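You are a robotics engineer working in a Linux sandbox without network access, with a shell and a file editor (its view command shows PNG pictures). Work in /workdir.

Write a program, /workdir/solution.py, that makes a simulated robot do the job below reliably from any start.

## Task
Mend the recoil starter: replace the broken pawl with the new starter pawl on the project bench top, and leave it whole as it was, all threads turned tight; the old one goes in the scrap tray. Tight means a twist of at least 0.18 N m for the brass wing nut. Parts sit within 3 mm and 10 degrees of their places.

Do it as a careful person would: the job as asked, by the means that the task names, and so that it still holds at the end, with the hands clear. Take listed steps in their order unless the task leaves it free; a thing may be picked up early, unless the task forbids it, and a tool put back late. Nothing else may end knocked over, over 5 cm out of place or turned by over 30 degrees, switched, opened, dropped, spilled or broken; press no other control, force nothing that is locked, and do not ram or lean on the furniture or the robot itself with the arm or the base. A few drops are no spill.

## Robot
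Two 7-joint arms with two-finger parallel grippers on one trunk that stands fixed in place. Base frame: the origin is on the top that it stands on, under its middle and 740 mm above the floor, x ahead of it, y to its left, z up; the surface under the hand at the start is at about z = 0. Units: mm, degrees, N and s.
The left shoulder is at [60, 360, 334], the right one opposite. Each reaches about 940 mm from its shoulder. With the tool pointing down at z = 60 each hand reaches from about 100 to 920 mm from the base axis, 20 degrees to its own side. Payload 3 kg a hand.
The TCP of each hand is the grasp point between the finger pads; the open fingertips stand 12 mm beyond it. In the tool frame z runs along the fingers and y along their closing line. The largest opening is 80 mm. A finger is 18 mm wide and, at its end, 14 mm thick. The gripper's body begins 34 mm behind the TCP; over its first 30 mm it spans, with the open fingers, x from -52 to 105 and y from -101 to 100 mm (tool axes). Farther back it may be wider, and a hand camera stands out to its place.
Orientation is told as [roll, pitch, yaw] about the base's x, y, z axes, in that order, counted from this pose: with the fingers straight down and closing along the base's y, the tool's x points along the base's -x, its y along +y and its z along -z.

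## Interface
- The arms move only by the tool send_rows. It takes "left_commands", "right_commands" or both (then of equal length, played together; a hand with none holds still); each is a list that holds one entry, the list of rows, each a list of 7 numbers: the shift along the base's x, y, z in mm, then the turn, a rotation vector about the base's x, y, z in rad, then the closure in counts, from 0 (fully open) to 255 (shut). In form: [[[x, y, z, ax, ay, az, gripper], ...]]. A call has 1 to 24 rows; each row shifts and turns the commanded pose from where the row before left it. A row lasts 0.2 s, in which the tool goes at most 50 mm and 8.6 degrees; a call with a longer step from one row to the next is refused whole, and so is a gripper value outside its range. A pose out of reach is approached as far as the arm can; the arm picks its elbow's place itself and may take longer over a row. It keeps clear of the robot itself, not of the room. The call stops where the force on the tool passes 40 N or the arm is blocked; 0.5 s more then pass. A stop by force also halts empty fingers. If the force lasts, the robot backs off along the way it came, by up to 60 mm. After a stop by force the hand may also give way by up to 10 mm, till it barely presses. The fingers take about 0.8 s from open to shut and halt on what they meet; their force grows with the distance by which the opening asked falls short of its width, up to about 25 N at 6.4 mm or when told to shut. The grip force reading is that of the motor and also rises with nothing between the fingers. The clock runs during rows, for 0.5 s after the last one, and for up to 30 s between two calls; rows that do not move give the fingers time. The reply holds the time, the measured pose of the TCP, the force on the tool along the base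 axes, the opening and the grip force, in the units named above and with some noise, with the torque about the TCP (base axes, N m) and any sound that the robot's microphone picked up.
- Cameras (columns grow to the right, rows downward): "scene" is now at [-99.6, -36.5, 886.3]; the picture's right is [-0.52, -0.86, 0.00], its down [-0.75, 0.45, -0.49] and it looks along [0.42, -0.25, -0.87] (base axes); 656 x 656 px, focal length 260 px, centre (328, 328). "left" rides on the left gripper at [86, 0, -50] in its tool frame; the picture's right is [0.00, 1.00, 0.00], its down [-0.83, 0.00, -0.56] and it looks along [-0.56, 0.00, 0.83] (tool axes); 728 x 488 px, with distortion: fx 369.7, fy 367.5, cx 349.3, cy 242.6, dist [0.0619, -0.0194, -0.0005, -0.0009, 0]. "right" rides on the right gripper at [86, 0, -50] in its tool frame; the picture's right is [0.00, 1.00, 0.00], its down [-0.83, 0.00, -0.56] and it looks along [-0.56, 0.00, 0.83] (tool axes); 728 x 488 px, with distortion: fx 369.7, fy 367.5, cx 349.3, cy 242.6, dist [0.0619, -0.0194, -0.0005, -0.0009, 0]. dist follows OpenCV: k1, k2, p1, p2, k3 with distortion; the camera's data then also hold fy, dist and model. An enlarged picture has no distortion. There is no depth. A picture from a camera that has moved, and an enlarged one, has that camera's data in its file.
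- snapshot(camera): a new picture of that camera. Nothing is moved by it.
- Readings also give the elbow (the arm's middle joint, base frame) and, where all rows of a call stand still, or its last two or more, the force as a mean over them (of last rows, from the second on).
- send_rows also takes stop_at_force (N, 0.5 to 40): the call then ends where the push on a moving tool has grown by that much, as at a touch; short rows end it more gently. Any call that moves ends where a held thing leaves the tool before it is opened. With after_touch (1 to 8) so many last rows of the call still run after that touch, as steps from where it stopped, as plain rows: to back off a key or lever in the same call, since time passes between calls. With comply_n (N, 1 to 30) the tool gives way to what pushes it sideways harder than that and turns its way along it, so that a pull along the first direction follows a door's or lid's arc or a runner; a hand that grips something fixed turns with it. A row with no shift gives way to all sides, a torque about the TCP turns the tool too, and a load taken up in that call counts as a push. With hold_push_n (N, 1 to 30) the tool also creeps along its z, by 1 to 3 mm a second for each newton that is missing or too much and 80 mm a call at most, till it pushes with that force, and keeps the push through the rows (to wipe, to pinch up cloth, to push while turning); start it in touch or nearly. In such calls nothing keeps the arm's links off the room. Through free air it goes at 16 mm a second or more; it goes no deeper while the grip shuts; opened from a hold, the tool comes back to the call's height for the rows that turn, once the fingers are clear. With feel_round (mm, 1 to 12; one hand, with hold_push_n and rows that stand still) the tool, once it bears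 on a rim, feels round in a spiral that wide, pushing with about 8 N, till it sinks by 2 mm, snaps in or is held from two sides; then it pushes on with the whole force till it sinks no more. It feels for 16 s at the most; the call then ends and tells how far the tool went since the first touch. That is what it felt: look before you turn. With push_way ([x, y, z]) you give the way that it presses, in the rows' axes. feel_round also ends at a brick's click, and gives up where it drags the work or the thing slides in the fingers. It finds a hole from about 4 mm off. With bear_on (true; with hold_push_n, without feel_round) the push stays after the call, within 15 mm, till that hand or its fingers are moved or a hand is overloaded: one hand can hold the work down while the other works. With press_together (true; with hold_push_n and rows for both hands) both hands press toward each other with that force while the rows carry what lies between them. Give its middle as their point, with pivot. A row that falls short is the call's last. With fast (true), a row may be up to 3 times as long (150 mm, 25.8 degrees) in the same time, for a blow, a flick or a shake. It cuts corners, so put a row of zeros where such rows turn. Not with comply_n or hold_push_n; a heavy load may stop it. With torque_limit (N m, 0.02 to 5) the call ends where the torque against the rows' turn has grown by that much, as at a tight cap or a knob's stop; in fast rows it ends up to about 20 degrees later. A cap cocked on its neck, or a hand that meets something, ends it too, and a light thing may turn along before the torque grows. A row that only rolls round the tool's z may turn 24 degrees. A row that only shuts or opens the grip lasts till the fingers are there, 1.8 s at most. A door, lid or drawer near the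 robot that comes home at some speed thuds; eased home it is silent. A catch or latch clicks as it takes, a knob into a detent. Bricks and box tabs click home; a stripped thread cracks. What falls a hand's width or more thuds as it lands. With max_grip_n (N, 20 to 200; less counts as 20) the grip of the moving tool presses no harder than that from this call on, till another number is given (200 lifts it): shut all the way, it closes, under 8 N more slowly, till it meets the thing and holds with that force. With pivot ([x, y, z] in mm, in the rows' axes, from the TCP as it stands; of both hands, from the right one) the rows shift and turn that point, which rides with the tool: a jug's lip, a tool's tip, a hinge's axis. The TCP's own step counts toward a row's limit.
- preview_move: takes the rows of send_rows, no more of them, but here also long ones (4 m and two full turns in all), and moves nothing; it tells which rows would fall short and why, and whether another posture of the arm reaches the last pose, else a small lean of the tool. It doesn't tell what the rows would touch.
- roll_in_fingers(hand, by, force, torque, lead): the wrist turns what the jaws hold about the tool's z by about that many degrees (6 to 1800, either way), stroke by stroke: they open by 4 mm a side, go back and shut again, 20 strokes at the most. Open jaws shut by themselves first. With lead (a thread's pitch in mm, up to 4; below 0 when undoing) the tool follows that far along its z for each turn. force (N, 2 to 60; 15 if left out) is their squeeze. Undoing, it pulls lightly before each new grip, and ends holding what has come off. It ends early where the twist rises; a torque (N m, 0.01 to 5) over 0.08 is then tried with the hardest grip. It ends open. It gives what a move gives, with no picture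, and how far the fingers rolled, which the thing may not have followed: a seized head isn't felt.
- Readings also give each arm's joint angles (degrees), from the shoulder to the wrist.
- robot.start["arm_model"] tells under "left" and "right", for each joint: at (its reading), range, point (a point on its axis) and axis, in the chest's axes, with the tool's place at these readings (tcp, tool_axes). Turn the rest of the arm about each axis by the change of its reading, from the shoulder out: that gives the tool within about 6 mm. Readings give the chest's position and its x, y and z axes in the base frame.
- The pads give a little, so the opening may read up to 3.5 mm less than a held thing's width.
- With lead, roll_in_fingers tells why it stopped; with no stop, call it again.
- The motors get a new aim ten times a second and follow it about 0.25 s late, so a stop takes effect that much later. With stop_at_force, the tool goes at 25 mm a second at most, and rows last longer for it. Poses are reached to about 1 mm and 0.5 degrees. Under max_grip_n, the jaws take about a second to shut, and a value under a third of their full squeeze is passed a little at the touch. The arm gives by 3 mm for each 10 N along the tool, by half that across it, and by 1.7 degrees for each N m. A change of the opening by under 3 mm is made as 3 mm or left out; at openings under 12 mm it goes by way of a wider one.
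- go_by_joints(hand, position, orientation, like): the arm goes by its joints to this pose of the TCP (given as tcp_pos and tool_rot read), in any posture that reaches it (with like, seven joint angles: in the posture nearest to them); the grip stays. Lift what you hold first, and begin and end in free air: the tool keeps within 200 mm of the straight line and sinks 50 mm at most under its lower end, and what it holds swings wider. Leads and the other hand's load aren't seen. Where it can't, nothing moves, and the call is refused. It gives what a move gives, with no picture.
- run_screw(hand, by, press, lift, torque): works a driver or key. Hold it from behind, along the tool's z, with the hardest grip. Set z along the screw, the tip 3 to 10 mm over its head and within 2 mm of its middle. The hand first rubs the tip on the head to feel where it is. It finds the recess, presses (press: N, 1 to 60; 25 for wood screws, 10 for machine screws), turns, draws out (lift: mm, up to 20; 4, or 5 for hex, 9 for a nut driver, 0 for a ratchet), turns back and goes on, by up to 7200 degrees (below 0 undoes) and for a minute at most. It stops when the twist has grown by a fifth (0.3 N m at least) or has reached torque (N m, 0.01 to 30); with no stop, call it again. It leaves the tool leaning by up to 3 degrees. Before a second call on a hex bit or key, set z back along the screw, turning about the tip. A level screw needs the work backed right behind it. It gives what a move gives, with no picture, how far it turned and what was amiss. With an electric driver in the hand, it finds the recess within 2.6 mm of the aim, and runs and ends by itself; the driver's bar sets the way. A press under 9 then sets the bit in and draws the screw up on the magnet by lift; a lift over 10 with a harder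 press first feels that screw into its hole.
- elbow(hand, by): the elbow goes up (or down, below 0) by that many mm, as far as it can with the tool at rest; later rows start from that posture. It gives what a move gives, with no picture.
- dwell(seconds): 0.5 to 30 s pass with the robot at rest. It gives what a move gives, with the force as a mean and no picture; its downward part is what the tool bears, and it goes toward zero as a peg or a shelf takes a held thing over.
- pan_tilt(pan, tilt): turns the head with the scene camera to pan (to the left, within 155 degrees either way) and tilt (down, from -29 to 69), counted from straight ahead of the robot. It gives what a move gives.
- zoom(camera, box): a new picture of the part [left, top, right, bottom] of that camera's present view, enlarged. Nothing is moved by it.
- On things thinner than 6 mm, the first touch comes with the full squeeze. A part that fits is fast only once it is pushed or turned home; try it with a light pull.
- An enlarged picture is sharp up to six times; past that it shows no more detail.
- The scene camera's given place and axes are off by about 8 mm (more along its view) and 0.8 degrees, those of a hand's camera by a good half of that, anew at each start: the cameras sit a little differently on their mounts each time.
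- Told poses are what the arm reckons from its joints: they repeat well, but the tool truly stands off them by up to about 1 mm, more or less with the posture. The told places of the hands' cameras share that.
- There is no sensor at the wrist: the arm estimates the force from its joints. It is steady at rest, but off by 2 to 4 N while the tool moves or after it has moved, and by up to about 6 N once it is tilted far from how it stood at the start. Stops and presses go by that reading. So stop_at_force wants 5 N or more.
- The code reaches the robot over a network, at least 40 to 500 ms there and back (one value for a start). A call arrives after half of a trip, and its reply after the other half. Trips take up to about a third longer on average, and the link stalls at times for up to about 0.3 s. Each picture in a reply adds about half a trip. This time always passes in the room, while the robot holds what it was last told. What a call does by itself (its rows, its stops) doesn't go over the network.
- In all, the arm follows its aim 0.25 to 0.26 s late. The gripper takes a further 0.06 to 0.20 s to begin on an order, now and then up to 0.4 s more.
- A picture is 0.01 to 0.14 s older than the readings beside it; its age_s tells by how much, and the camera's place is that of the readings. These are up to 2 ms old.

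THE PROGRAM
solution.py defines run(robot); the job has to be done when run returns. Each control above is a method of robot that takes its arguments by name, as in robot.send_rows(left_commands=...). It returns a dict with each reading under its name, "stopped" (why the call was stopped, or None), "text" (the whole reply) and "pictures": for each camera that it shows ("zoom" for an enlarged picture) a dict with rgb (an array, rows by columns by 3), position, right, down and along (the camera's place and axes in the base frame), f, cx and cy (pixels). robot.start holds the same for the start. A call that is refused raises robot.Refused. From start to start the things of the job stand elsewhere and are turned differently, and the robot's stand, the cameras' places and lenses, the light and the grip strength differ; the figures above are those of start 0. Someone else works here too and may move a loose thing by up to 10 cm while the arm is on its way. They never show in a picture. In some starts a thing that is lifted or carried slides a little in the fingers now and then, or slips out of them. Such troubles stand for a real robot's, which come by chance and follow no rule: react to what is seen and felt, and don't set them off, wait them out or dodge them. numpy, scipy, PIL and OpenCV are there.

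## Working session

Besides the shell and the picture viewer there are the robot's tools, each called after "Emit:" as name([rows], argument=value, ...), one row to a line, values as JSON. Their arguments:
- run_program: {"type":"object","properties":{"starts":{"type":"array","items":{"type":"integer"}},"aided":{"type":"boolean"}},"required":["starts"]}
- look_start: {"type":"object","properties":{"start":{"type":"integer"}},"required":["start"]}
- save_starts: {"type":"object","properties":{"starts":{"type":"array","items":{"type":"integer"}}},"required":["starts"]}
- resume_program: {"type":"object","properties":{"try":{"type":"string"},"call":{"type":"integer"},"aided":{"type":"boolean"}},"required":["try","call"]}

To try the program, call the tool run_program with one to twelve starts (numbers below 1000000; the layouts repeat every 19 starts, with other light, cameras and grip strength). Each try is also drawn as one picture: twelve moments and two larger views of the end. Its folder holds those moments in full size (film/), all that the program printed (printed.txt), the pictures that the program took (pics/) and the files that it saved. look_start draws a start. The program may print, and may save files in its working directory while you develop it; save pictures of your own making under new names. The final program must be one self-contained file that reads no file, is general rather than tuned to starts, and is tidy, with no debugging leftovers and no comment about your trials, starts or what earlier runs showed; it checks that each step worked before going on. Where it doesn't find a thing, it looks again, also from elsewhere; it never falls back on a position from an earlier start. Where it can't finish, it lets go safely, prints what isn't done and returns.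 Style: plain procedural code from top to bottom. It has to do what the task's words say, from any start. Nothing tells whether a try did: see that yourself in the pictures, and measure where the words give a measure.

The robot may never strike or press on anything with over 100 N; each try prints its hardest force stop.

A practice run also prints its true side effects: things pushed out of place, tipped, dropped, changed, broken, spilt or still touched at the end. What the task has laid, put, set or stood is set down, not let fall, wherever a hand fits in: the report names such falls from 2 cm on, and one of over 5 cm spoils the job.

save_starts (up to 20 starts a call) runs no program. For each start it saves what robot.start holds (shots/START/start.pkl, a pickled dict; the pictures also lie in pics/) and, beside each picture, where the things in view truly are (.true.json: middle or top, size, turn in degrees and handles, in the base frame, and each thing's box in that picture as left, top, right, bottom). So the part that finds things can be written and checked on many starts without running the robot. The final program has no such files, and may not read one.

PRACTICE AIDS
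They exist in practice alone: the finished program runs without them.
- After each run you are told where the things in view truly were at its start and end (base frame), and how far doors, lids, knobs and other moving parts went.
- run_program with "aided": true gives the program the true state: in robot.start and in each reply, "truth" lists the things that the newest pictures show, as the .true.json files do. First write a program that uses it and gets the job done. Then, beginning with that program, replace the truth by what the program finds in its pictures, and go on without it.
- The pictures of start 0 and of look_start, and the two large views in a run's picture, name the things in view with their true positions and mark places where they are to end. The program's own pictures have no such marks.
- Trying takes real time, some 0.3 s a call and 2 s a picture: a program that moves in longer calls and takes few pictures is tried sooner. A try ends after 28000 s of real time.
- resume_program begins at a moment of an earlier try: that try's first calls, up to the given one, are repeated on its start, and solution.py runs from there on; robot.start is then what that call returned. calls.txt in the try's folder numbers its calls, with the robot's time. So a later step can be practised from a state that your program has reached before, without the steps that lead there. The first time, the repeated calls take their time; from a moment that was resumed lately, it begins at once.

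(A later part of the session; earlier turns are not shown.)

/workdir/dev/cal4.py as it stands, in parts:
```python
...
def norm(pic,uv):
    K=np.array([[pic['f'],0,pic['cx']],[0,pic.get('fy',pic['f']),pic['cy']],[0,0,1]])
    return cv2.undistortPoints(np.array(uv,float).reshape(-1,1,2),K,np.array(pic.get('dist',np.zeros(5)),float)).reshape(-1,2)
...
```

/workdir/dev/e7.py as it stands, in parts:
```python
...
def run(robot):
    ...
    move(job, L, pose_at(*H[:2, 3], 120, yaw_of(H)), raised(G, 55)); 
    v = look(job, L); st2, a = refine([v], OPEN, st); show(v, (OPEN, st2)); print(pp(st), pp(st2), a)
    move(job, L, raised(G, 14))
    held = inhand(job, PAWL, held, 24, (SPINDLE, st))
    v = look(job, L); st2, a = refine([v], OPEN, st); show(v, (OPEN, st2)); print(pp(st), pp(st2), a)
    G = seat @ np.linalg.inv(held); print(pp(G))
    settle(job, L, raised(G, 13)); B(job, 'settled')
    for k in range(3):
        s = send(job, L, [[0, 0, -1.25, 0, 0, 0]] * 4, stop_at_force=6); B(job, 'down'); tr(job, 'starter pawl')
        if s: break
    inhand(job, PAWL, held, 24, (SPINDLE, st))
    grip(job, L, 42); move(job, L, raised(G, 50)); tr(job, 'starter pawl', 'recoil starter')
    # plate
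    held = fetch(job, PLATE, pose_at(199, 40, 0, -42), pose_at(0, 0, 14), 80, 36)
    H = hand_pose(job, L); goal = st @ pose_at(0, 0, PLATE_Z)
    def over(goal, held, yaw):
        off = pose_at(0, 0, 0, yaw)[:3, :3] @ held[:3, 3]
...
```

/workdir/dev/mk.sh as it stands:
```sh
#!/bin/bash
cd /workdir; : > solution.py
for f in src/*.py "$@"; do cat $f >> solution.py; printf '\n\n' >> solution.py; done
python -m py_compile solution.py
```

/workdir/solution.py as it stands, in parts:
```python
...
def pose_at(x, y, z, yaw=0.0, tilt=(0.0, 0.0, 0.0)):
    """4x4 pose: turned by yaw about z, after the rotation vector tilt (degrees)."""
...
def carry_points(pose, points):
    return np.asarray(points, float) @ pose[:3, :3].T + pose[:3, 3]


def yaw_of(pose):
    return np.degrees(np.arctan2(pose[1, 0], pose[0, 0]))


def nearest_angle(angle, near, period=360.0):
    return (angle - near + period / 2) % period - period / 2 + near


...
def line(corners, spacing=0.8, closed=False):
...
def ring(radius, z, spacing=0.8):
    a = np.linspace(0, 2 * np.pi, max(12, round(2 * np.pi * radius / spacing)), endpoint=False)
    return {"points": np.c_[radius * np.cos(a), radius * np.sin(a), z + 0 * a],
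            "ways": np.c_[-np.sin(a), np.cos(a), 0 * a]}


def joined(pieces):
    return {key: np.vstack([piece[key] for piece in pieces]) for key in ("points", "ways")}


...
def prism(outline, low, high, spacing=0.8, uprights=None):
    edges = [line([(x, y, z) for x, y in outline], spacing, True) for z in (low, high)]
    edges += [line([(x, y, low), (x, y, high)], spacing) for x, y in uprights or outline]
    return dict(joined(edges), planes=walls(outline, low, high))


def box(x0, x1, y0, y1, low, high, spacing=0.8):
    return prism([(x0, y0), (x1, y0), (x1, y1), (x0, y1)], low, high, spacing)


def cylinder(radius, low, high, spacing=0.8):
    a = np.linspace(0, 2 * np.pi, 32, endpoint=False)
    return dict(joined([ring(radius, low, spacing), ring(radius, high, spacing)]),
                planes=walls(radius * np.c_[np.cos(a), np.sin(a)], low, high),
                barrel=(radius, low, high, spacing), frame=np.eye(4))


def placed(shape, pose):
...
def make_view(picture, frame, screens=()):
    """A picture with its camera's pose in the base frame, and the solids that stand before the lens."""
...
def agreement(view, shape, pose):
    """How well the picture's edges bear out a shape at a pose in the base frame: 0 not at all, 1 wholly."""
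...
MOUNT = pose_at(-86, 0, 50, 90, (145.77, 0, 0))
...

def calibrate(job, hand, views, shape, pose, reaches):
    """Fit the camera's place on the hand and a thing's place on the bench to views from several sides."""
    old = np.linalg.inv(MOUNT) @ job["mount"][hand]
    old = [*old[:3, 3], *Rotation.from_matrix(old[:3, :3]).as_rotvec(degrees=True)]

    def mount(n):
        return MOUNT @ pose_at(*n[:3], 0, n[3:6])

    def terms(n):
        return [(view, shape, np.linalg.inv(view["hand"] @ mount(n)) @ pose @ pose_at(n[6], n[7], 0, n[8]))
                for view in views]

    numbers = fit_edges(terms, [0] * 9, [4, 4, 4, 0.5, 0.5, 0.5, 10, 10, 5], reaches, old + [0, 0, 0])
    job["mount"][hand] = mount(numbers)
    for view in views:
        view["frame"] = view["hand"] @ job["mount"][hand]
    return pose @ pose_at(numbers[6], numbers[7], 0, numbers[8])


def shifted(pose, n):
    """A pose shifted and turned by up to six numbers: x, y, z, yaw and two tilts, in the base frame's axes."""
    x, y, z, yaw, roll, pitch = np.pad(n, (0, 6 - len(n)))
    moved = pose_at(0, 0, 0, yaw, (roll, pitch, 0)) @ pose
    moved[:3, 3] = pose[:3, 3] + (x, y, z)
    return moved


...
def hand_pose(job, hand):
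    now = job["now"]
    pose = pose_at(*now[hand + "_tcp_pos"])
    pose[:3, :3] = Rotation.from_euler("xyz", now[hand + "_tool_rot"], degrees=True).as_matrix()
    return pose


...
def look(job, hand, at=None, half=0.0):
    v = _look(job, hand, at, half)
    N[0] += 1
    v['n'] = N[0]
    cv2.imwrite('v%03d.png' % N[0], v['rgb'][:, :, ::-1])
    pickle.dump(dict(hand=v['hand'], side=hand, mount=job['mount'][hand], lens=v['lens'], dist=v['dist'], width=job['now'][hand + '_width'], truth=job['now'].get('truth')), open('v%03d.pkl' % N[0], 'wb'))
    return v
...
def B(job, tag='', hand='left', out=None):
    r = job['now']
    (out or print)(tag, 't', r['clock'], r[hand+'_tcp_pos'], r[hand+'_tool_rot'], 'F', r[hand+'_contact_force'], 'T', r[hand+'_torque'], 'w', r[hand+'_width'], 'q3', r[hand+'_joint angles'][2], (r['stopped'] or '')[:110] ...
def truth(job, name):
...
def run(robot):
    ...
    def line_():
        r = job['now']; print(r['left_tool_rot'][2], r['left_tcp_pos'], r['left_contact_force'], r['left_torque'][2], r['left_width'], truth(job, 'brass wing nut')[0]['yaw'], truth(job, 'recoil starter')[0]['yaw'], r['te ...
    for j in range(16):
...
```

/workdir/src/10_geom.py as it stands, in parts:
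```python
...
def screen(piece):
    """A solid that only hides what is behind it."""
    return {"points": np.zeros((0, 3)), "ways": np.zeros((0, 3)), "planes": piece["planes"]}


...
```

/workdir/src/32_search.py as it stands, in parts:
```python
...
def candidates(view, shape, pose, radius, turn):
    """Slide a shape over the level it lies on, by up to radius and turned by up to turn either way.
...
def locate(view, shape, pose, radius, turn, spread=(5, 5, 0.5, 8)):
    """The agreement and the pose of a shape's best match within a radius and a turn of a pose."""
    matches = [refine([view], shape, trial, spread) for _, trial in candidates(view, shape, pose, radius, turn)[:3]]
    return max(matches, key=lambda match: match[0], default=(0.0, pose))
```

```bash
cd /workdir; cat > src/20_parts.py <<'EOF'
# ---------------------------------------------------------------- the things, in mm
# The starter's origin is on the bench under its stud, with x toward the pull handle.
# A part's origin is in the middle of its underside; a pawl's y runs from its eye to its tip.

REEL_Z, PLATE_Z, NUT_Z, THREAD_Z, PITCH = 49.0, 62.0, 74.0, 81.5, 1.25
SEATS = [pose_at(31, 0, REEL_Z), pose_at(-31, 0, REEL_Z, 180)]

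EYE = placed([cylinder(5.5, 0, 11), ring(2.9, 10.2)], pose_at(0, -10, 0))
PAWL = EYE + [prism([(4.5, -6.8), (5.3, -2), (5.3, 9.5), (-5.3, 15.5), (-5.3, -2), (-4.5, -6.8)], 0, 11,
                    uprights=[(5.3, 9.5), (-5.3, 15.5)])]
STUMP = EYE + [prism([(4.5, -6.8), (5.3, -2), (5.3, 7.5), (-0.8, 4), (-0.8, -6.8)], 0, 11, uprights=[(5.3, 7.5)]),
               prism([(-0.8, -6.8), (-0.8, 4), (-5.3, 6.5), (-5.3, -2), (-4.5, -6.8)], 0, 11,
                     uprights=[(-5.3, 6.5)])]
PLATE = [cylinder(28.8, 0, 11.3, 1.5), ring(4.6, 11.8)]
WING = placed([prism([(8, 1), (13, 3), (18.5, 9.5), (18.5, 17.5), (14.5, 18), (8, 9.5)], -1.8, 1.8)],
              pose_at(0, 0, 0, 0, (90, 0, 0)))
NUT = [cylinder(8.6, 0, 10.6), ring(4.65, 10.7)] + WING + placed(WING, pose_at(0, 0, 0, 180))

RIM = [ring(65.68, REEL_Z, 3), ring(72.45, 50, 3), ring(75.56, 49.62, 3)]
HOUSING = RIM + [screen(cylinder(75, 20, 48.5)), screen(box(75, 127, -9, 9, 28, 48)),
                 screen(box(104, 128, -41, 41, 24, 51)),
                 line([(-92.5, -87.6, 19.1), (136.6, -87.6, 19.1), (136.6, 87.6, 19.1), (-92.5, 87.6, 19.1)], 4, True)]
for lug in (-57.8, 57.7), (57.8, 57.7), (57.8, -57.7):
    HOUSING += placed([ring(10.1, 21.5, 1.5)], pose_at(*lug, 0))
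SPINDLE = [cylinder(12.95, REEL_Z, 60.5, 1.5), cylinder(7, 61, 70), cylinder(3.9, 70, 85.5), ring(2.95, 88.1)]
PIN_AND_RIBS = placed([cylinder(2.5, 0, 9)], pose_at(0, -10, 0)) + [box(x, x + 2.9, -3, 10.7, 0, 3.9, 1.5)
                                                                    for x in (-9.2, 6.3)]
TRAY = [line([(side * x, end * y, 30) for side, end in ((1, 1), (-1, 1), (-1, -1), (1, -1))], 3, True)
        for x, y in ((70, 55), (65, 50))]

# grasp: the hand's pose on the part; across: the part's width there; opening: the jaws' on the way to it;
# period: the turn after which it looks the same (0: any); lift: how far it rises to clear its pin or stud.
PARTS = {
    "wing nut": dict(shape=NUT, size=20, grasp=pose_at(0, 0, 15.5), across=17.2, opening=48, period=180, lift=16),
    "guide plate": dict(shape=PLATE, size=31, grasp=pose_at(0, 0, 15), across=57.5, opening=80, period=0, lift=19),
    "broken pawl": dict(shape=STUMP, size=17, grasp=pose_at(0, -4, 18.3), across=22.2, opening=36, period=360,
                        lift=13),
    "new pawl": dict(shape=PAWL, size=17, grasp=pose_at(-2.1, 0, 15, 11.7), across=30.8, opening=44, period=360,
                     lift=13),
    "sound pawl": dict(shape=PAWL),
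}
EOF
cat > src/40_motion.py <<'EOF'
# ---------------------------------------------------------------- moving the hands
# A hand's pose is that of its TCP, with z up and the camera behind (at -x) while the fingers point down.

MIDDLE_YAW = {"left": -80.0, "right": 10.0}
STILL = [0.0] * 6


class Unfinished(Exception):
    """The job can't go on."""


def hand_pose(job, hand):
    now = job["now"]
    pose = pose_at(*now[hand + "_tcp_pos"])
    pose[:3, :3] = Rotation.from_euler("xyz", now[hand + "_tool_rot"], degrees=True).as_matrix()
    return pose


def hand_yaw(job, hand):
    return nearest_angle(yaw_of(hand_pose(job, hand)), MIDDLE_YAW[hand])


def raised(pose, by):
    return pose_at(0, 0, by) @ pose


def between(hand, start, goal, shares):
    """Poses on the straight line between two, the wrist turning the way that stays within its range."""
    ends = []
    for pose in start, goal:
        yaw = nearest_angle(yaw_of(pose), MIDDLE_YAW[hand])
        lean = Rotation.from_matrix((pose_at(0, 0, 0, -yaw) @ pose)[:3, :3]).as_rotvec(degrees=True)
        ends.append(np.array([*pose[:3, 3], yaw, *lean]))
    steps = [ends[0] + share * (ends[1] - ends[0]) for share in shares]
    return [pose_at(*step[:4], step[4:]) for step in steps], np.linalg.norm((ends[1] - ends[0])[3:])


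def send(job, hand, rows, width=None, **options):
    """Play rows of shift and turn with the jaws at an opening; returns why the robot stopped, if it did."""
    if width is not None:
        job["width"][hand] = width
    closure = float(np.clip(255 * (1 - job["width"][hand] / 80), 0, 255))
    rows = [[*map(float, row), closure] for row in rows]
    for first in range(0, len(rows), 24):
        job["now"] = job["robot"].send_rows(**{hand + "_commands": [rows[first:first + 24]]}, **options)
        if job["now"]["stopped"]:
            break
    return job["now"]["stopped"]


def move(job, hand, *poses, width=None, step=30.0, **options):
    """Go through poses on straight lines and come to rest; returns why the robot stopped, if it did."""
    rows = []
    for start, goal in zip((hand_pose(job, hand), *poses), poses):
        _, turn = between(hand, start, goal, [])
        count = int(max(np.linalg.norm((goal - start)[:3, 3]) / step, turn / 8)) + 1
        path, _ = between(hand, start, goal, np.linspace(0, 1, count + 1))
        rows += [[*(b - a)[:3, 3], *Rotation.from_matrix(b[:3, :3] @ a[:3, :3].T).as_rotvec()]
                 for a, b in zip(path, path[1:])]
    return send(job, hand, rows + [STILL], width, **options)


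def clear_height(job, pose):
    """How high the TCP has to be there for the fingers and what they hold to pass over the things."""
    distance = np.hypot(*(pose - job["starter"])[:2, 3])
    return np.interp(distance, [80, 130, 170, 210], [122, 88, 88, 55])


def travel(job, hand, goal, width=None):
    """Go up, across and down to a pose; True if the hand got there with all that it held."""
    for _ in range(3):
        start = hand_pose(job, hand)
        count = int(np.hypot(*(goal - start)[:2, 3]) / 28) + 2
        path, _ = between(hand, start, goal, np.linspace(0, 1, count))
        path = [raised(pose, max(0, clear_height(job, pose) - pose[2, 3])) for pose in path]
        stopped = move(job, hand, *path, goal, width=width)
        if job["held"][hand] and not holding(job, hand):
            return False
        if not stopped:
            return True
        move(job, hand, raised(hand_pose(job, hand), 30))
        set_elbow(job, hand)
    raise Unfinished(f"the {hand} arm's way is barred")


def settle(job, hand, goal, within=0.3):
    """Bring the hand exactly over a pose. Small steps stick in the joints, so each try comes down from above."""
    for _ in range(5):
        here = hand_pose(job, hand)
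        turn = Rotation.from_matrix(here[:3, :3] @ goal[:3, :3].T).magnitude()
        if np.hypot(*(here - goal)[:2, 3]) < within and abs((here - goal)[2, 3]) < 1.5 and turn < 0.012:
            return
        move(job, hand, raised(goal, 6), goal, step=3)


def lower(job, hand, height):
    """Go gently down to a height, or till something bears; returns how far above it the hand ended."""
    for _ in range(3):
        gap = hand_pose(job, hand)[2, 3] - height
        count = int(gap / 1.3) + 1
        if gap < 1.2 or not send(job, hand, [[0, 0, -gap / count, 0, 0, 0]] * count, stop_at_force=6):
            break
    return hand_pose(job, hand)[2, 3] - height


def grip(job, hand, width):
    send(job, hand, [STILL], width)
    return job["now"][hand + "_width"]


def holding(job, hand):
    return job["width"][hand] == 0 and job["now"][hand + "_width"] > 2


def set_elbow(job, hand):
    """In free air, swing the left elbow inward: turning the wrist clockwise swings it out toward the post."""
    now = job["now"]
    joints = np.array(now[hand + "_joint angles"])
    swing = -5 - 0.18 * hand_yaw(job, hand) - joints[2]
    if hand == "left" and abs(swing) > 5:
        like = joints + swing * np.array([-1, 0, 1, 0, -0.8, 0, 0.5])
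        try:
            job["now"] = job["robot"].go_by_joints(hand=hand, position=now[hand + "_tcp_pos"],
                                                   orientation=now[hand + "_tool_rot"], like=like.tolist())
        except job["robot"].Refused:
            pass
EOF
cat > src/50_find.py <<'EOF'
# ---------------------------------------------------------------- finding things

SURE = 0.55
LOOKOUTS = {"left": [(320, -130, 250, -70), (300, -220, 250, -10), (240, -60, 220, -60), (330, -100, 220, -150)],
            "right": [(420, -400, 220, -20), (380, -300, 220, -30), (450, -520, 220, 20)]}


def starter_shape(job, without=None):
    """The starter with the parts that are on it now."""
    shape = HOUSING + SPINDLE + [piece for seat in SEATS for piece in placed(PIN_AND_RIBS, seat)]
    for name, pose in job["on"].items():
        if name != without:
            shape = shape + placed(PARTS[name]["shape"], pose)
    return shape


def behind(view, shape, pose):
    """The view with a shape at a pose counted among what hides other things."""
    return dict(view, screens=view["screens"] + placed(shape, np.linalg.inv(view["frame"]) @ pose))


def survey_starter(job):
    """Find the starter from high up."""
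    for lookout in LOOKOUTS["left"]:
        move(job, "left", raised(hand_pose(job, "left"), max(0, 200 - hand_pose(job, "left")[2, 3])),
             pose_at(*lookout))
        view = look(job, "left")
        ahead = pose_at(*carry_points(view["hand"], [110, 0, 0])[:2], 0)
        _, pose = max((locate(view, RIM, raised(ahead, z), 240, 0, (8, 8, 4)) for z in (-4, 0, 4)),
                      key=lambda match: match[0])
        score, pose = locate(view, HOUSING, pose, 6, 180, (8, 8, 4, 5))
        if score > SURE:
            job["starter"] = pose_at(*pose[:2, 3], 0, yaw_of(pose))
            return
    raise Unfinished("the starter can't be found")


def calibrate_on_starter(job):
    """Look at the starter from several sides, to learn its place and that of the left camera on its hand."""
    for _ in range(3):
        x, y = job["starter"][:2, 3]
        travel(job, "left", pose_at(x, y, 190, -60))
        set_elbow(job, "left")
        views = [look(job, "left")]
        for dx, dy, z, yaw in (-10, 45, 135, 15), (35, -20, 135, -40), (-15, 30, 135, -100), (0, 0, 130, -165):
            travel(job, "left", pose_at(x + dx, y + dy, z, yaw))
            views.append(look(job, "left"))
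        plate = placed(PLATE[:1], job["on"]["guide plate"])
        pose = calibrate(job, "left", views, RIM[:1] + plate, job["starter"], (10, 8, 6, 4, 3))
        job["starter"] = calibrate(job, "left", views, HOUSING + plate, pose, (2.5, 1.5, 1, 0.6, 0.6))
        if min(agreement(view, HOUSING + plate, job["starter"]) for view in views) > SURE:
            return
        job["mount"]["left"] = MOUNT
        survey_starter(job)
    raise Unfinished("the starter can't be made out")


def see_starter(job):
    """Note where the starter stands now, from where the left hand is. Returns the view, or None
    if it had to be sought from elsewhere."""
    view = look(job, "left")
    if job["held"]["left"]:
        name, held = job["held"]["left"]
        view = behind(view, PARTS[name]["shape"], view["hand"] @ held)
    _, pose = locate(view, RIM, job["starter"], 14, 0)
    score, pose = locate(view, HOUSING, pose, 2, 8)
    if score < SURE:
        survey_starter(job)
        return None
    _, pose = refine([view], starter_shape(job, "wing nut"), pose, (2, 2, 0.5, 2), (1, 0.6, 0.6))
    job["starter"] = pose
    return view


def middle_of(name, pose):
    return carry_points(pose, joined(PARTS[name]["shape"])["points"]).mean(0)


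def see_part(job, hand, name, radius=12):
    """Look closely for a part where it is thought to be, and note its pose; True if it is there."""
    part, pose = PARTS[name], job["at"][name]
    view = behind(look(job, hand, middle_of(name, pose), part["size"] + radius), starter_shape(job), job["starter"])
    score, pose = locate(view, part["shape"], pose, radius, part["period"] / 2)
    if score > SURE:
        job["at"][name] = pose
    return score > SURE


def seek(job, hand, name):
    """Look for a loose part from above, from one side after another, and note its pose."""
    part, near = PARTS[name], job["at"][name]
    for turn in 0, -70, 60:
        yaw = MIDDLE_YAW[hand] + 30 + turn
        travel(job, hand, pose_at(*near[:2, 3], 190, yaw) @ pose_at(-20, 0, 0), part["opening"])
        view = look(job, hand)
        for _, hint in candidates(view, part["shape"], near, 170, part["period"] / 2)[:4]:
            close = behind(look(job, hand, middle_of(name, hint), part["size"] + 15), starter_shape(job),
                           job["starter"])
            matches = [locate(close, part["shape"], along_sight(close, hint, level), 6, part["period"] / 2)
                       for level in (0, 12)]
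            score, pose = max(matches, key=lambda match: match[0])
            if score > SURE:
                job["at"][name] = pose
                return
    raise Unfinished(f"the {name} can't be found")


def along_sight(view, pose, height):
    """A pose slid along the line of sight to another height."""
    ray = pose[:3, 3] - view["frame"][:3, 3]
    return shifted(pose, ray * (height - pose[2, 3]) / ray[2])


def see_held(job, hand):
    """Note how the part lies in the fingers; False if it is no longer there."""
    name, held = job["held"][hand]
    if not holding(job, hand):
        return False
    pose = hand_pose(job, hand) @ held
    view = behind(look(job, hand, middle_of(name, pose), PARTS[name]["size"] + 6), starter_shape(job), job["starter"])
    score, pose = refine([view], PARTS[name]["shape"], pose, (3, 3, 1.5, 8, 4, 4), (4, 2.5, 1.5, 1, 0.6, 0.6))
    job["held"][hand] = name, np.linalg.inv(view["hand"]) @ pose
    return True
EOF
cat > src/60_handle.py <<'EOF'
# ---------------------------------------------------------------- taking and placing parts

def grasp_on(hand, name, pose):
    """The hand's pose for taking a part, turned the way that suits the wrist."""
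    goal = pose @ PARTS[name]["grasp"]
    easy = MIDDLE_YAW[hand] + 20
    return pose_at(*goal[:3, 3], nearest_angle(yaw_of(goal), easy, 180) if PARTS[name]["period"] else easy)


def close_on(job, hand, name, pose, goal):
    """Come down round a part that lies at a pose and shut the jaws; True if they have it."""
    move(job, hand, raised(goal, 12), width=PARTS[name]["opening"])
    settle(job, hand, raised(goal, 12), 0.6)
    if lower(job, hand, goal[2, 3]) < 2 and abs(grip(job, hand, 0) - PARTS[name]["across"]) < 3:
        job["held"][hand] = name, np.linalg.inv(hand_pose(job, hand)) @ pose
        return True
    grip(job, hand, PARTS[name]["opening"])
    move(job, hand, raised(goal, 30))
    return False


def let_go(job, hand):
    """Open the jaws, note where the part is thought to be, and rise clear."""
    name, held = job["held"][hand]
    job["at"][name] = hand_pose(job, hand) @ held
    job["held"][hand] = None
    grip(job, hand, PARTS[name]["opening"])
    move(job, hand, raised(hand_pose(job, hand), 30))


def pick_up(job, hand, name):
    """Take a loose part from wherever it lies."""
    for _ in range(6):
        travel(job, hand, raised(grasp_on(hand, name, job["at"][name]), 35), PARTS[name]["opening"])
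        if not see_part(job, hand, name):
            seek(job, hand, name)
        elif close_on(job, hand, name, job["at"][name], grasp_on(hand, name, job["at"][name])):
            move(job, hand, raised(hand_pose(job, hand), 15))
            if see_held(job, hand):
                return
            let_go(job, hand)
    raise Unfinished(f"the {name} can't be picked up")


def hand_for(job, hand, pose, yaw):
    """The hand's pose that brings the held part to a pose; of those alike, the one nearest to a yaw."""
    name, held = job["held"][hand]
    period = PARTS[name]["period"]
    if held[2, 2] > np.cos(np.radians(2.5)):
        held = pose_at(*carry_points(held, [0, 0, 5]), yaw_of(held)) @ pose_at(0, 0, -5)
    first = yaw_of(pose @ np.linalg.inv(held))
    turn = (nearest_angle(first, yaw, period) if period else yaw) - first
    return pose @ pose_at(0, 0, 0, turn) @ np.linalg.inv(held)


def free_spot(job):
    """A clear place on the bench, between the arms."""
    spots = np.array([(x, y) for x in range(220, 321, 10) for y in range(-100, 31, 10) if np.hypot(x - 60, y - 360) > 400])
    room = np.hypot(*(spots - job["starter"][:2, 3]).T) - 180
    room = np.minimum(room, np.hypot(*(spots - job["board"][:2, 3]).T) - 110)
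    for name, pose in job["at"].items():
        if name not in job["on"]:
            room = np.minimum(room, np.hypot(*(spots - pose[:2, 3]).T) - PARTS[name]["size"] - 45)
    return spots[np.argmax(np.minimum(room, 0) - 0.01 * np.hypot(*(spots - job["starter"][:2, 3]).T))]


def set_down(job, hand, place, yaw):
    """Stand the held part at a point, the hand at a yaw; True if it stayed in the fingers till then."""
    def goal():
        return hand_for(job, hand, pose_at(*place, yaw + yaw_of(job["held"][hand][1])), yaw)

    kept = travel(job, hand, raised(goal(), 12)) and see_held(job, hand)
    if kept:
        move(job, hand, raised(goal(), 6))
        lower(job, hand, goal()[2, 3] - 2)
    let_go(job, hand)
    return kept


def lift_off(job, name):
    """Draw the held part off its pin or stud; True if it came."""
    top = hand_pose(job, "left")[2, 3] + PARTS[name]["lift"]
    for _ in range(2):
        count = int(top - hand_pose(job, "left")[2, 3]) + 1
        if not send(job, "left", [[0, 0, 1, 0, 0, 0]] * count + [STILL], stop_at_force=6):
            return True
    return False


def hover_over(job, goal_of):
    """Bring the left hand to a pose that depends on the starter's, and see that the starter is there."""
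    for _ in range(4):
        if not travel(job, "left", goal_of(job["starter"])):
            return False
        before = job["starter"]
        if see_starter(job) and np.linalg.norm((job["starter"] - before)[:3, 3]) < 8:
            return True
    raise Unfinished("the starter can't be made out")


def take_off(job, name):
    """Lift a part off the starter and stand it on the bench."""
    for _ in range(4):
        grip(job, "left", PARTS[name]["opening"])
        hover_over(job, lambda starter: raised(grasp_on("left", name, starter @ job["on"][name]), 48))
        pose = job["starter"] @ job["on"][name]
        if not close_on(job, "left", name, pose, grasp_on("left", name, pose)):
            continue
        if lift_off(job, name) and holding(job, "left"):
            del job["on"][name]
            set_down(job, "left", (*free_spot(job), 0), -60)
            return
        let_go(job, "left")
    raise Unfinished(f"the {name} won't come off")


def put_on(job, name, home, yaw):
    """Fetch a loose part and lower it over its pin or stud to a pose on the starter."""
    lift = PARTS[name]["lift"] - (home[2, 3] - NUT_Z if name == "wing nut" else 0)

    def goal(starter):
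        return hand_for(job, "left", starter @ home, yaw)

    for _ in range(6):
        if not job["held"]["left"]:
            pick_up(job, "left", name)
        if not (hover_over(job, lambda starter: raised(goal(starter), max(lift + 8, 105 - goal(starter)[2, 3])))
                and not move(job, "left", raised(goal(job["starter"]), lift + 2)) and see_held(job, "left")):
            let_go(job, "left")
            continue
        settle(job, "left", raised(goal(job["starter"]), lift))
        if lower(job, "left", goal(job["starter"])[2, 3] - 1.5) < 3:
            let_go(job, "left")
            job["on"][name] = home
            return
        move(job, "left", raised(hand_pose(job, "left"), lift))
    raise Unfinished(f"the {name} won't go on")
EOF
cat > src/70_nut.py <<'EOF'
# ---------------------------------------------------------------- turning the wing nut

STROKE = (-165.0, 15.0)
TIGHT = 0.45


def see_nut(job):
    """Note the starter's place, and the height and turn of the nut on its stud."""
    for _ in range(3):
        view = see_starter(job)
        if view:
            view = behind(view, starter_shape(job, "wing nut"), job["starter"])
            guess = job["starter"] @ job["on"]["wing nut"]
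            trials = [pose_at(*guess[:3, 3], yaw_of(pose)) for _, pose in candidates(view, NUT, guess, 1, 90)]
            score, pose = max((refine([view], NUT, pose, (0.15, 0.15, 2, 10)) for pose in [guess] + trials),
                              key=lambda match: match[0])
            if score > 0.4:
                pose = np.linalg.inv(job["starter"]) @ pose
                job["on"]["wing nut"] = pose_at(0, 0, pose[2, 3], yaw_of(pose))
                return pose[2, 3]
        travel(job, "left", pose_at(*job["starter"][:2, 3], 125, hand_yaw(job, "left") / 2))
    raise Unfinished("the wing nut can't be seen on its stud")


def grip_nut(job, way):
    """Swing the open fingers round the nut to the start of a stroke and shut them on its hub.
    Returns the degrees that the stroke can go: anticlockwise for way 1, clockwise for -1."""
    first, last = STROKE[::way]
    for _ in range(4):
        nut = job["starter"] @ job["on"]["wing nut"]
        goal = pose_at(*(nut @ PARTS["wing nut"]["grasp"])[:3, 3], nearest_angle(yaw_of(nut), first + 70 * way, 180))
        if np.linalg.norm((hand_pose(job, "left") - goal)[:3, 3]) > 4:
            move(job, "left", raised(goal, 25))
            move(job, "left", goal, step=3, stop_at_force=8)
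        else:
            move(job, "left", goal)
        if (np.linalg.norm((hand_pose(job, "left") - goal)[:3, 3]) < 2.5
                and abs(grip(job, "left", 0) - PARTS["wing nut"]["across"]) < 2):
            job["held"]["left"] = "wing nut", np.linalg.inv(hand_pose(job, "left")) @ nut
            return last - hand_yaw(job, "left")
        grip(job, "left", PARTS["wing nut"]["opening"])
        travel(job, "left", raised(goal, 35))
        see_nut(job)
    raise Unfinished("the wing nut can't be gripped")


def turn_nut(job, degrees, **options):
    """Turn the gripped nut, the hand following its thread."""
    count = int(abs(degrees) / 20) + 1
    row = np.array([0, 0, PITCH * degrees / 360, 0, 0, np.radians(degrees)]) / count
    return send(job, "left", [row] * count, **options)


def release_nut(job):
    """Open the fingers and see where the nut has got to; returns its height."""
    nut = np.linalg.inv(job["starter"]) @ hand_pose(job, "left") @ job["held"]["left"][1]
    job["on"]["wing nut"] = pose_at(0, 0, np.clip(nut[2, 3], NUT_Z, THREAD_Z), yaw_of(nut))
    job["held"]["left"] = None
    send(job, "left", [STILL] * 3, PARTS["wing nut"]["opening"])
    return see_nut(job)


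def approach_nut(job):
    grip(job, "left", PARTS["wing nut"]["opening"])
    hover_over(job, lambda starter: pose_at(*starter[:2, 3], 135, np.clip(hand_yaw(job, "left"), *STROKE)))
    set_elbow(job, "left")
    return see_nut(job)


def unscrew_nut(job):
    height = approach_nut(job)
    for _ in range(24):
        stroke = grip_nut(job, 1)
        turn_nut(job, stroke)
        if height + PITCH * stroke / 360 > THREAD_Z - 0.3 and lift_off(job, "wing nut"):
            del job["on"]["wing nut"]
            set_down(job, "left", (*free_spot(job), 0), -60)
            return
        height = release_nut(job)
    raise Unfinished("the wing nut won't come off")


def wind_till_tight(job, stroke):
    """Turn in small steps till the twist has risen well over the reading of a nut that turns freely."""
    twists = job["twists"]
    for _ in range(int(-stroke / 6)):
        turn_nut(job, -6)
        twists.append(job["now"]["left_torque"][2])
        if len(twists) > 1 and np.mean(twists[-2:]) - np.clip(np.percentile(twists, 30), -0.2, 0.2) > TIGHT:
            return True
    return False


def screw_nut_down(job):
    height = approach_nut(job)
    for _ in range(24):
        stroke = grip_nut(job, -1)
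        if height > NUT_Z + 1.4:
            turn_nut(job, stroke, torque_limit=0.8)
            height = release_nut(job)
            continue
        tight = wind_till_tight(job, stroke)
        twist = np.mean(job["twists"][-2:])
        height = release_nut(job)
        twist -= job["now"]["left_torque"][2]
        if tight and twist > 0.3 and height < NUT_Z + 0.8:
            print(f"The wing nut is tight, at about {twist:.2f} N m.")
            return
    raise Unfinished("the wing nut isn't tight")
EOF
cat > src/80_job.py <<'EOF'
# ---------------------------------------------------------------- the job

RIGHT_REST = pose_at(430, -620, 350)
LEFT_REST = [pose_at(250, 0, 300, -60), pose_at(230, 180, 500, -45)]


def begin(job):
    """Move the right hand aside, and find the starter and the new pawl."""
    move(job, "right", RIGHT_REST)
    move(job, "left", pose_at(350, -120, hand_pose(job, "left")[2, 3]))
    survey_starter(job)
    calibrate_on_starter(job)
    job["at"]["new pawl"] = pose_at(230, -100, 12)
    seek(job, "left", "new pawl")
    job["board"] = job["at"]["new pawl"]


def open_starter(job):
    unscrew_nut(job)
    take_off(job, "guide plate")


def swap_pawl(job):
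    """See which of the two pawls is the broken one, take it out and put the new one in its seat."""
    hover_over(job, lambda starter: pose_at(*starter[:2, 3], 122, nearest_angle(yaw_of(starter) + 90, -80, 180)))
    view = behind(look(job, "left", carry_points(job["starter"], [0, 0, 55]), 36), SPINDLE, job["starter"])
    leads = [refine([view], STUMP, job["starter"] @ seat, (0.5, 0.5, 0.3, 2))[0]
             - refine([view], PAWL, job["starter"] @ seat, (0.5, 0.5, 0.3, 2))[0] for seat in SEATS]
    seat = SEATS[np.argmax(leads)]
    job["on"].update({"broken pawl": seat, "sound pawl": SEATS[np.argmin(leads)]})
    take_off(job, "broken pawl")
    put_on(job, "new pawl", seat, -60)


def close_starter(job):
    put_on(job, "guide plate", pose_at(0, 0, PLATE_Z), -60)
    put_on(job, "wing nut", pose_at(0, 0, THREAD_Z), -30)
    screw_nut_down(job)
    move(job, "left", raised(hand_pose(job, "left"), 50))


def find_tray(job):
    for lookout in LOOKOUTS["right"]:
        travel(job, "right", pose_at(*lookout))
        view = look(job, "right")
        score, pose = locate(view, TRAY, pose_at(*carry_points(view["hand"], [90, 0, 0])[:2], 0), 170, 90, (8, 8, 4, 5))
        if score > SURE:
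            return pose
    raise Unfinished("the scrap tray can't be found")


def scrap_broken_pawl(job):
    """The left arm makes room, and the right one, which reaches the tray, lays the broken pawl in it."""
    name = "broken pawl"
    travel(job, "left", LEFT_REST[0])
    move(job, "left", LEFT_REST[1])
    tray = find_tray(job)
    views = []
    for dx, dy, z, yaw in (0, 0, 170, 0), (-20, -20, 130, 70), (10, 20, 130, -70):
        travel(job, "right", pose_at(tray[0, 3] + dx, tray[1, 3] + dy, z, yaw))
        views.append(look(job, "right"))
    tray = calibrate(job, "right", views, TRAY, pose_at(*tray[:2, 3], 0, yaw_of(tray)), (10, 7, 5, 3, 2, 1, 1))
    pick_up(job, "right", name)
    set_down(job, "right", (*tray[:2, 3], 4), 0)
    move(job, "right", raised(hand_pose(job, "right"), 100))


def run(robot):
    job = {"robot": robot, "now": robot.start, "starter": None, "board": None, "twists": [],
           "mount": {"left": MOUNT, "right": MOUNT}, "width": {"left": 80, "right": 80},
           "lens": {hand: make_view(robot.start["pictures"][hand], MOUNT) for hand in ("left", "right")},
           "held": {"left": None, "right": None}, "at": {},
           "on": {"guide plate": pose_at(0, 0, PLATE_Z), "wing nut": pose_at(0, 0, NUT_Z)}}
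    steps = [begin, open_starter, swap_pawl, close_starter, scrap_broken_pawl]
    for number, step in enumerate(steps):
        try:
            step(job)
        except Unfinished as reason:
            print(f"Not finished: {reason}.")
            return
    print("Done.")
EOF
cat > dev/dbg.py <<'EOF'
# ---- development helpers
import pickle, functools
np.set_printoptions(precision=2, suppress=True, linewidth=200)
N = [0, 0, 0]
LOG = open('log.txt', 'w')
def log(*a): print('  ' * N[2] + ' '.join(map(str, a)), file=LOG, flush=True)
def pp(p):
    return '(%.1f %.1f %.1f|%.1f t%.1f)' % (*p[:3, 3], yaw_of(p), np.degrees(np.arccos(np.clip(p[2, 2], -1, 1))))
def fmt(a):
    if isinstance(a, np.ndarray) and a.shape == (4, 4): return pp(a)
    if isinstance(a, dict): return 'v%s' % a['n'] if 'n' in a else ''
    if isinstance(a, (list, tuple)):
        if a and isinstance(a[0], dict) and 'points' in a[0]: return next((k for k, v in globals().items() if v is a and k.isupper()), 'shape')
        return '[' + ' '.join(fmt(x) for x in a[:6]) + ']'
    if isinstance(a, float): return '%.2f' % a
    if callable(a): return ''
    return str(a)
_look = look
def look(job, hand, at=None, half=0.0):
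    v = _look(job, hand, at, half)
    N[0] += 1; v['n'] = N[0]
    cv2.imwrite('v%03d.png' % N[0], v['rgb'][:, :, ::-1])
    pickle.dump(dict(hand=v['hand'], side=hand, mount=job['mount'][hand], lens=v['lens'], dist=v['dist'], width=job['now'][hand + '_width'], truth=job['now'].get('truth'),
                     job={k: job[k] for k in ('starter', 'on', 'at', 'held')}), open('v%03d.pkl' % N[0], 'wb'))
    log('look v%d' % N[0], hand, pp(v['hand']))
    return v
SEEN = {}
_send = send
def send(job, hand, rows, width=None, **o):
    s = _send(job, hand, rows, width, **o); r = job['now']
    extra = r['text'].split('stops so far')[-1].split('\n', 1)[1:]
    log('send#%d' % N[1], hand[0], len(rows), 't', r['clock'], r[hand + '_tcp_pos'], r[hand + '_tool_rot'], 'F', r[hand + '_contact_force'], 'Tz', r[hand + '_torque'][2], 'w', r[hand + '_width'], 'q3', r[hand + '_joint angles'][2], ('!! ' + extra[0].replace('\n', ' / ')[:170]) if extra and extra[0].strip() else '')
    for t in r.get('truth') or []:
        if t['name'] in ('scrap tray inside',): continue
        key = t['name']; val = (t['centre'], t['yaw'], t['tilt'])
        old = SEEN.setdefault(key, [])
        if not any(np.abs(np.subtract(o[0], val[0])).max() < 2.5 and abs(nearest_angle(o[1] - val[1], 0)) < 3 and abs(o[2] - val[2]) < 3 for o in old[-(2 if key == 'starter pawl' else 1):]):
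            old.append(val); log('      TRUTH', key, *val)
    return s
def traced(f, quiet=False):
    @functools.wraps(f)
    def g(*a, **k):
        args = ' '.join(x for x in map(fmt, a) if x)
        if not quiet: log('>', f.__name__, args)
        N[2] += 1
        try: r = f(*a, **k)
        finally: N[2] -= 1
        extra = ''
        if f.__name__ == 'see_held' and r: extra = pp(a[0]['held'][a[1]][1])
        if f.__name__ == 'see_starter': extra = pp(a[0]['starter'])
        if f.__name__ == 'see_nut': extra = pp(a[0]['on']['wing nut'])
        if f.__name__ == 'calibrate': extra = pp(a[0]['mount'][a[1]])
        if quiet or r is not None or extra: log('<', f.__name__, args if quiet else '', '=', fmt(r), extra)
        return r
    return g
for n in 'survey_starter calibrate_on_starter see_starter see_part seek see_held close_on let_go pick_up set_down lift_off take_off put_on see_nut grip_nut release_nut wind_till_tight find_tray set_elbow unscrew_nut screw_nut_down stand_up'.split():
    if n in globals(): globals()[n] = traced(globals()[n])
for n in 'locate calibrate lower free_spot'.split(): globals()[n] = traced(globals()[n], True)
_refine = refine
def refine(views, shape, pose, *a):
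    r = _refine(views, shape, pose, *a)
    if sys._getframe(1).f_back.f_code.co_name != 'locate' and sys._getframe(1).f_code.co_name != 'locate': log('  refine', fmt(views), fmt(shape), pp(pose), '->', '%.2f' % r[0], pp(r[1]))
    return r
import sys
def stage(f):
    @functools.wraps(f)
    def g(job):
        pickle.dump({k: v for k, v in job.items() if k not in ('robot', 'now', 'lens')}, open('state_%s.pkl' % f.__name__, 'wb'))
        log('=====', f.__name__, 'after call', N[1]); return f(job)
    return g
for n in 'begin open_starter swap_pawl close_starter scrap_broken_pawl'.split(): globals()[n] = stage(globals()[n])
class Counting:
    def __init__(self, robot): self._r = robot
    def __getattr__(self, k):
        a = getattr(self._r, k)
        if k in ('start', 'Refused'): return a
        def g(**kw):
            N[1] += 1
            return a(**kw)
        return g
_run = run
def run(robot): _run(Counting(robot))
EOF
dev/mk.sh dev/dbg.py; wc solution.py
```

```text
 1084  6374 50242 solution.py
```

Emit:
run_program(starts=[0,1,2], aided=true)

```text
start 0: the program crashed; ended at 35 s after 16 calls; force stops 0; side effects: none; picture: runs/017_start0/film.png
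truly, at the start (base frame, mm): recoil starter middle [277.0, -308.0, 44.0], turned -21.0 degrees; guide plate middle [257.0, -300.0, 68.0], turned -21.0 degrees; starter pawl middle [169.0, -102.0, 18.0], turned -44.0 degrees; scrap tray inside top [485.0, -452.0, 4.0], turned -55.0 degrees; leaflet middle [663.0, -190.0, 133.0], turned -57.0 degrees; scrap tray middle [485.0, -452.0, 15.0], turned -55.0 degrees
truly, at the end (base frame, mm): recoil starter middle [277.0, -308.0, 44.0], turned -21.0 degrees; guide plate middle [257.0, -300.0, 68.0], turned -21.0 degrees; starter pawl middle [169.0, -102.0, 18.0], turned -44.0 degrees; brass wing nut middle [257.0, -300.0, 83.0], turned -21.0 degrees; broken pawl middle [285.0, -315.0, 55.0], turned -21.0 degrees; scrap tray inside top [485.0, -452.0, 4.0], turned -55.0 degrees; parts board middle [165.0, -106.0, 6.0], turned -44.0 degrees; scrap tray middle [485.0, -452.0, 15.0], turned -55.0 degrees; blue painting t-shirt middle [-181.0, 71.0, 44.0], its own corners (two of the hem, then the upper outer ends) [[-253.0, 132.0, 3.0], [-160.0, 77.0, 2.0], [-329.0, 37.0, 12.0], [-187.0, 162.0, 1.0]], the middle of its top edge [-125.0, -29.0, 4.0], 12% lying open
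Traceback (most recent call last):
  File "solution.py", line 1082, in run
    def run(robot): _run(Counting(robot))
                    ~~~~^^^^^^^^^^^^^^^^^
  File "solution.py", line 994, in run
    step(job)
    ~~~~^^^^^
  File "solution.py", line 1069, in g
    log('=====', f.__name__, 'after call', N[1]); return f(job)
                                                         ~^^^^^
  File "solution.py", line 931, in begin
    seek(job, "left", "new pawl")
    ~~~~^^^^^^^^^^^^^^^^^^^^^^^^^
  File "solution.py", line 1046, in g
    try: r = f(*a, **k)
             ~^^^^^^^^^
  File "solution.py", line 636, in seek
    travel(job, hand, pose_at(*near[:2, 3], 190, yaw) @ pose_at(-20, 0, 0), part["opening"])
    ~~~~~~^^^^^^^^^^^^^^^^^^^^^^^^^^^^^^^^^^^^^^^^^^^^^^^^^^^^^^^^^^^^^^^^^^^^^^^^^^^^^^^^^^
  File "solution.py", line 490, in travel
    stopped = move(job, hand, *path, goal, width=width)
  File "solution.py", line 474, in move
    return send(job, hand, rows + [STILL], width, **options)
  File "solution.py", line 1035, in send
    key = t['name']; val = (t['centre'], t['yaw'], t['tilt'])
                                         ~^^^^^^^
KeyError: 'yaw'

start 1: the program crashed; ended at 51 s after 29 calls; force stops 0; side effects: none; picture: runs/017_start1/film.png
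truly, at the start (base frame, mm): recoil starter middle [368.0, -237.0, 44.0], turned -74.0 degrees; starter pawl middle [353.0, -187.0, 55.0], turned 106.0 degrees; guide plate middle [362.0, -216.0, 68.0], turned -74.0 degrees; starter pawl middle [168.0, -109.0, 18.0], turned -48.0 degrees; brass wing nut middle [362.0, -216.0, 83.0], turned -74.0 degrees; scrap tray inside top [507.0, -456.0, 4.0], turned -44.0 degrees; leaflet middle [663.0, -147.0, 133.0], turned -43.0 degrees; scrap tray middle [507.0, -456.0, 15.0], turned -44.0 degrees
truly, at the end (base frame, mm): recoil starter middle [368.0, -237.0, 44.0], turned -74.0 degrees; starter pawl middle [353.0, -187.0, 55.0], turned 106.0 degrees; guide plate middle [362.0, -216.0, 68.0], turned -74.0 degrees; starter pawl middle [168.0, -109.0, 18.0], turned -48.0 degrees; brass wing nut middle [362.0, -216.0, 83.0], turned -74.0 degrees; broken pawl middle [367.0, -247.0, 55.0], turned -74.0 degrees; scrap tray inside top [507.0, -456.0, 4.0], turned -44.0 degrees; parts board middle [164.0, -113.0, 6.0], turned -48.0 degrees; scrap tray middle [507.0, -456.0, 15.0], turned -44.0 degrees; blue painting t-shirt middle [-181.0, 71.0, 44.0], its own corners (two of the hem, then the upper outer ends) [[-253.0, 132.0, 3.0], [-160.0, 77.0, 2.0], [-329.0, 37.0, 12.0], [-187.0, 162.0, 1.0]], the middle of its top edge [-125.0, -29.0, 4.0], 12% lying open
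Traceback (most recent call last):
  File "solution.py", line 1082, in run
    def run(robot): _run(Counting(robot))
                    ~~~~^^^^^^^^^^^^^^^^^
  File "solution.py", line 994, in run
    step(job)
    ~~~~^^^^^
  File "solution.py", line 1069, in g
    log('=====', f.__name__, 'after call', N[1]); return f(job)
                                                         ~^^^^^
  File "solution.py", line 931, in begin
    seek(job, "left", "new pawl")
    ~~~~^^^^^^^^^^^^^^^^^^^^^^^^^
  File "solution.py", line 1046, in g
    try: r = f(*a, **k)
             ~^^^^^^^^^
  File "solution.py", line 636, in seek
    travel(job, hand, pose_at(*near[:2, 3], 190, yaw) @ pose_at(-20, 0, 0), part["opening"])
    ~~~~~~^^^^^^^^^^^^^^^^^^^^^^^^^^^^^^^^^^^^^^^^^^^^^^^^^^^^^^^^^^^^^^^^^^^^^^^^^^^^^^^^^^
  File "solution.py", line 490, in travel
    stopped = move(job, hand, *path, goal, width=width)
  File "solution.py", line 474, in move
    return send(job, hand, rows + [STILL], width, **options)
  File "solution.py", line 1035, in send
    key = t['name']; val = (t['centre'], t['yaw'], t['tilt'])
                                         ~^^^^^^^
KeyError: 'yaw'

start 2: the program crashed; ended at 35 s after 16 calls; force stops 0; side effects: none; picture: runs/017_start2/film.png
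truly, at the start (base frame, mm): recoil starter middle [391.0, -205.0, 44.0], turned -68.0 degrees; guide plate middle [383.0, -185.0, 68.0], turned -68.0 degrees; starter pawl middle [152.0, -124.0, 18.0], turned -66.0 degrees; brass wing nut middle [383.0, -185.0, 83.0], turned -68.0 degrees; broken pawl middle [390.0, -215.0, 55.0], turned -68.0 degrees; scrap tray inside top [493.0, -466.0, 4.0], turned -44.0 degrees; scrap tray middle [493.0, -466.0, 15.0], turned -44.0 degrees; leaflet middle [636.0, -113.0, 133.0], turned -45.0 degrees
truly, at the end (base frame, mm): recoil starter middle [391.0, -205.0, 44.0], turned -68.0 degrees; starter pawl middle [371.0, -156.0, 55.0], turned 112.0 degrees; guide plate middle [383.0, -185.0, 68.0], turned -68.0 degrees; starter pawl middle [152.0, -124.0, 18.0], turned -66.0 degrees; brass wing nut middle [383.0, -185.0, 83.0], turned -68.0 degrees; broken pawl middle [390.0, -215.0, 55.0], turned -68.0 degrees; scrap tray inside top [493.0, -466.0, 4.0], turned -44.0 degrees; parts board middle [146.0, -126.0, 6.0], turned -66.0 degrees; scrap tray middle [493.0, -466.0, 15.0], turned -44.0 degrees; leaflet middle [636.0, -113.0, 133.0], turned -45.0 degrees; blue painting t-shirt middle [-181.0, 71.0, 44.0], its own corners (two of the hem, then the upper outer ends) [[-253.0, 132.0, 3.0], [-160.0, 77.0, 2.0], [-329.0, 37.0, 12.0], [-187.0, 162.0, 1.0]], the middle of its top edge [-125.0, -29.0, 4.0], 12% lying open
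Traceback (most recent call last):
  File "solution.py", line 1082, in run
    def run(robot): _run(Counting(robot))
                    ~~~~^^^^^^^^^^^^^^^^^
  File "solution.py", line 994, in run
    step(job)
    ~~~~^^^^^
  File "solution.py", line 1069, in g
    log('=====', f.__name__, 'after call', N[1]); return f(job)
                                                         ~^^^^^
  File "solution.py", line 931, in begin
    seek(job, "left", "new pawl")
    ~~~~^^^^^^^^^^^^^^^^^^^^^^^^^
  File "solution.py", line 1046, in g
    try: r = f(*a, **k)
             ~^^^^^^^^^
  File "solution.py", line 636, in seek
    travel(job, hand, pose_at(*near[:2, 3], 190, yaw) @ pose_at(-20, 0, 0), part["opening"])
    ~~~~~~^^^^^^^^^^^^^^^^^^^^^^^^^^^^^^^^^^^^^^^^^^^^^^^^^^^^^^^^^^^^^^^^^^^^^^^^^^^^^^^^^^
  File "solution.py", line 490, in travel
    stopped = move(job, hand, *path, goal, width=width)
  File "solution.py", line 474, in move
    return send(job, hand, rows + [STILL], width, **options)
  File "solution.py", line 1035, in send
    key = t['name']; val = (t['centre'], t['yaw'], t['tilt'])
                                         ~^^^^^^^
KeyError: 'yaw'
```

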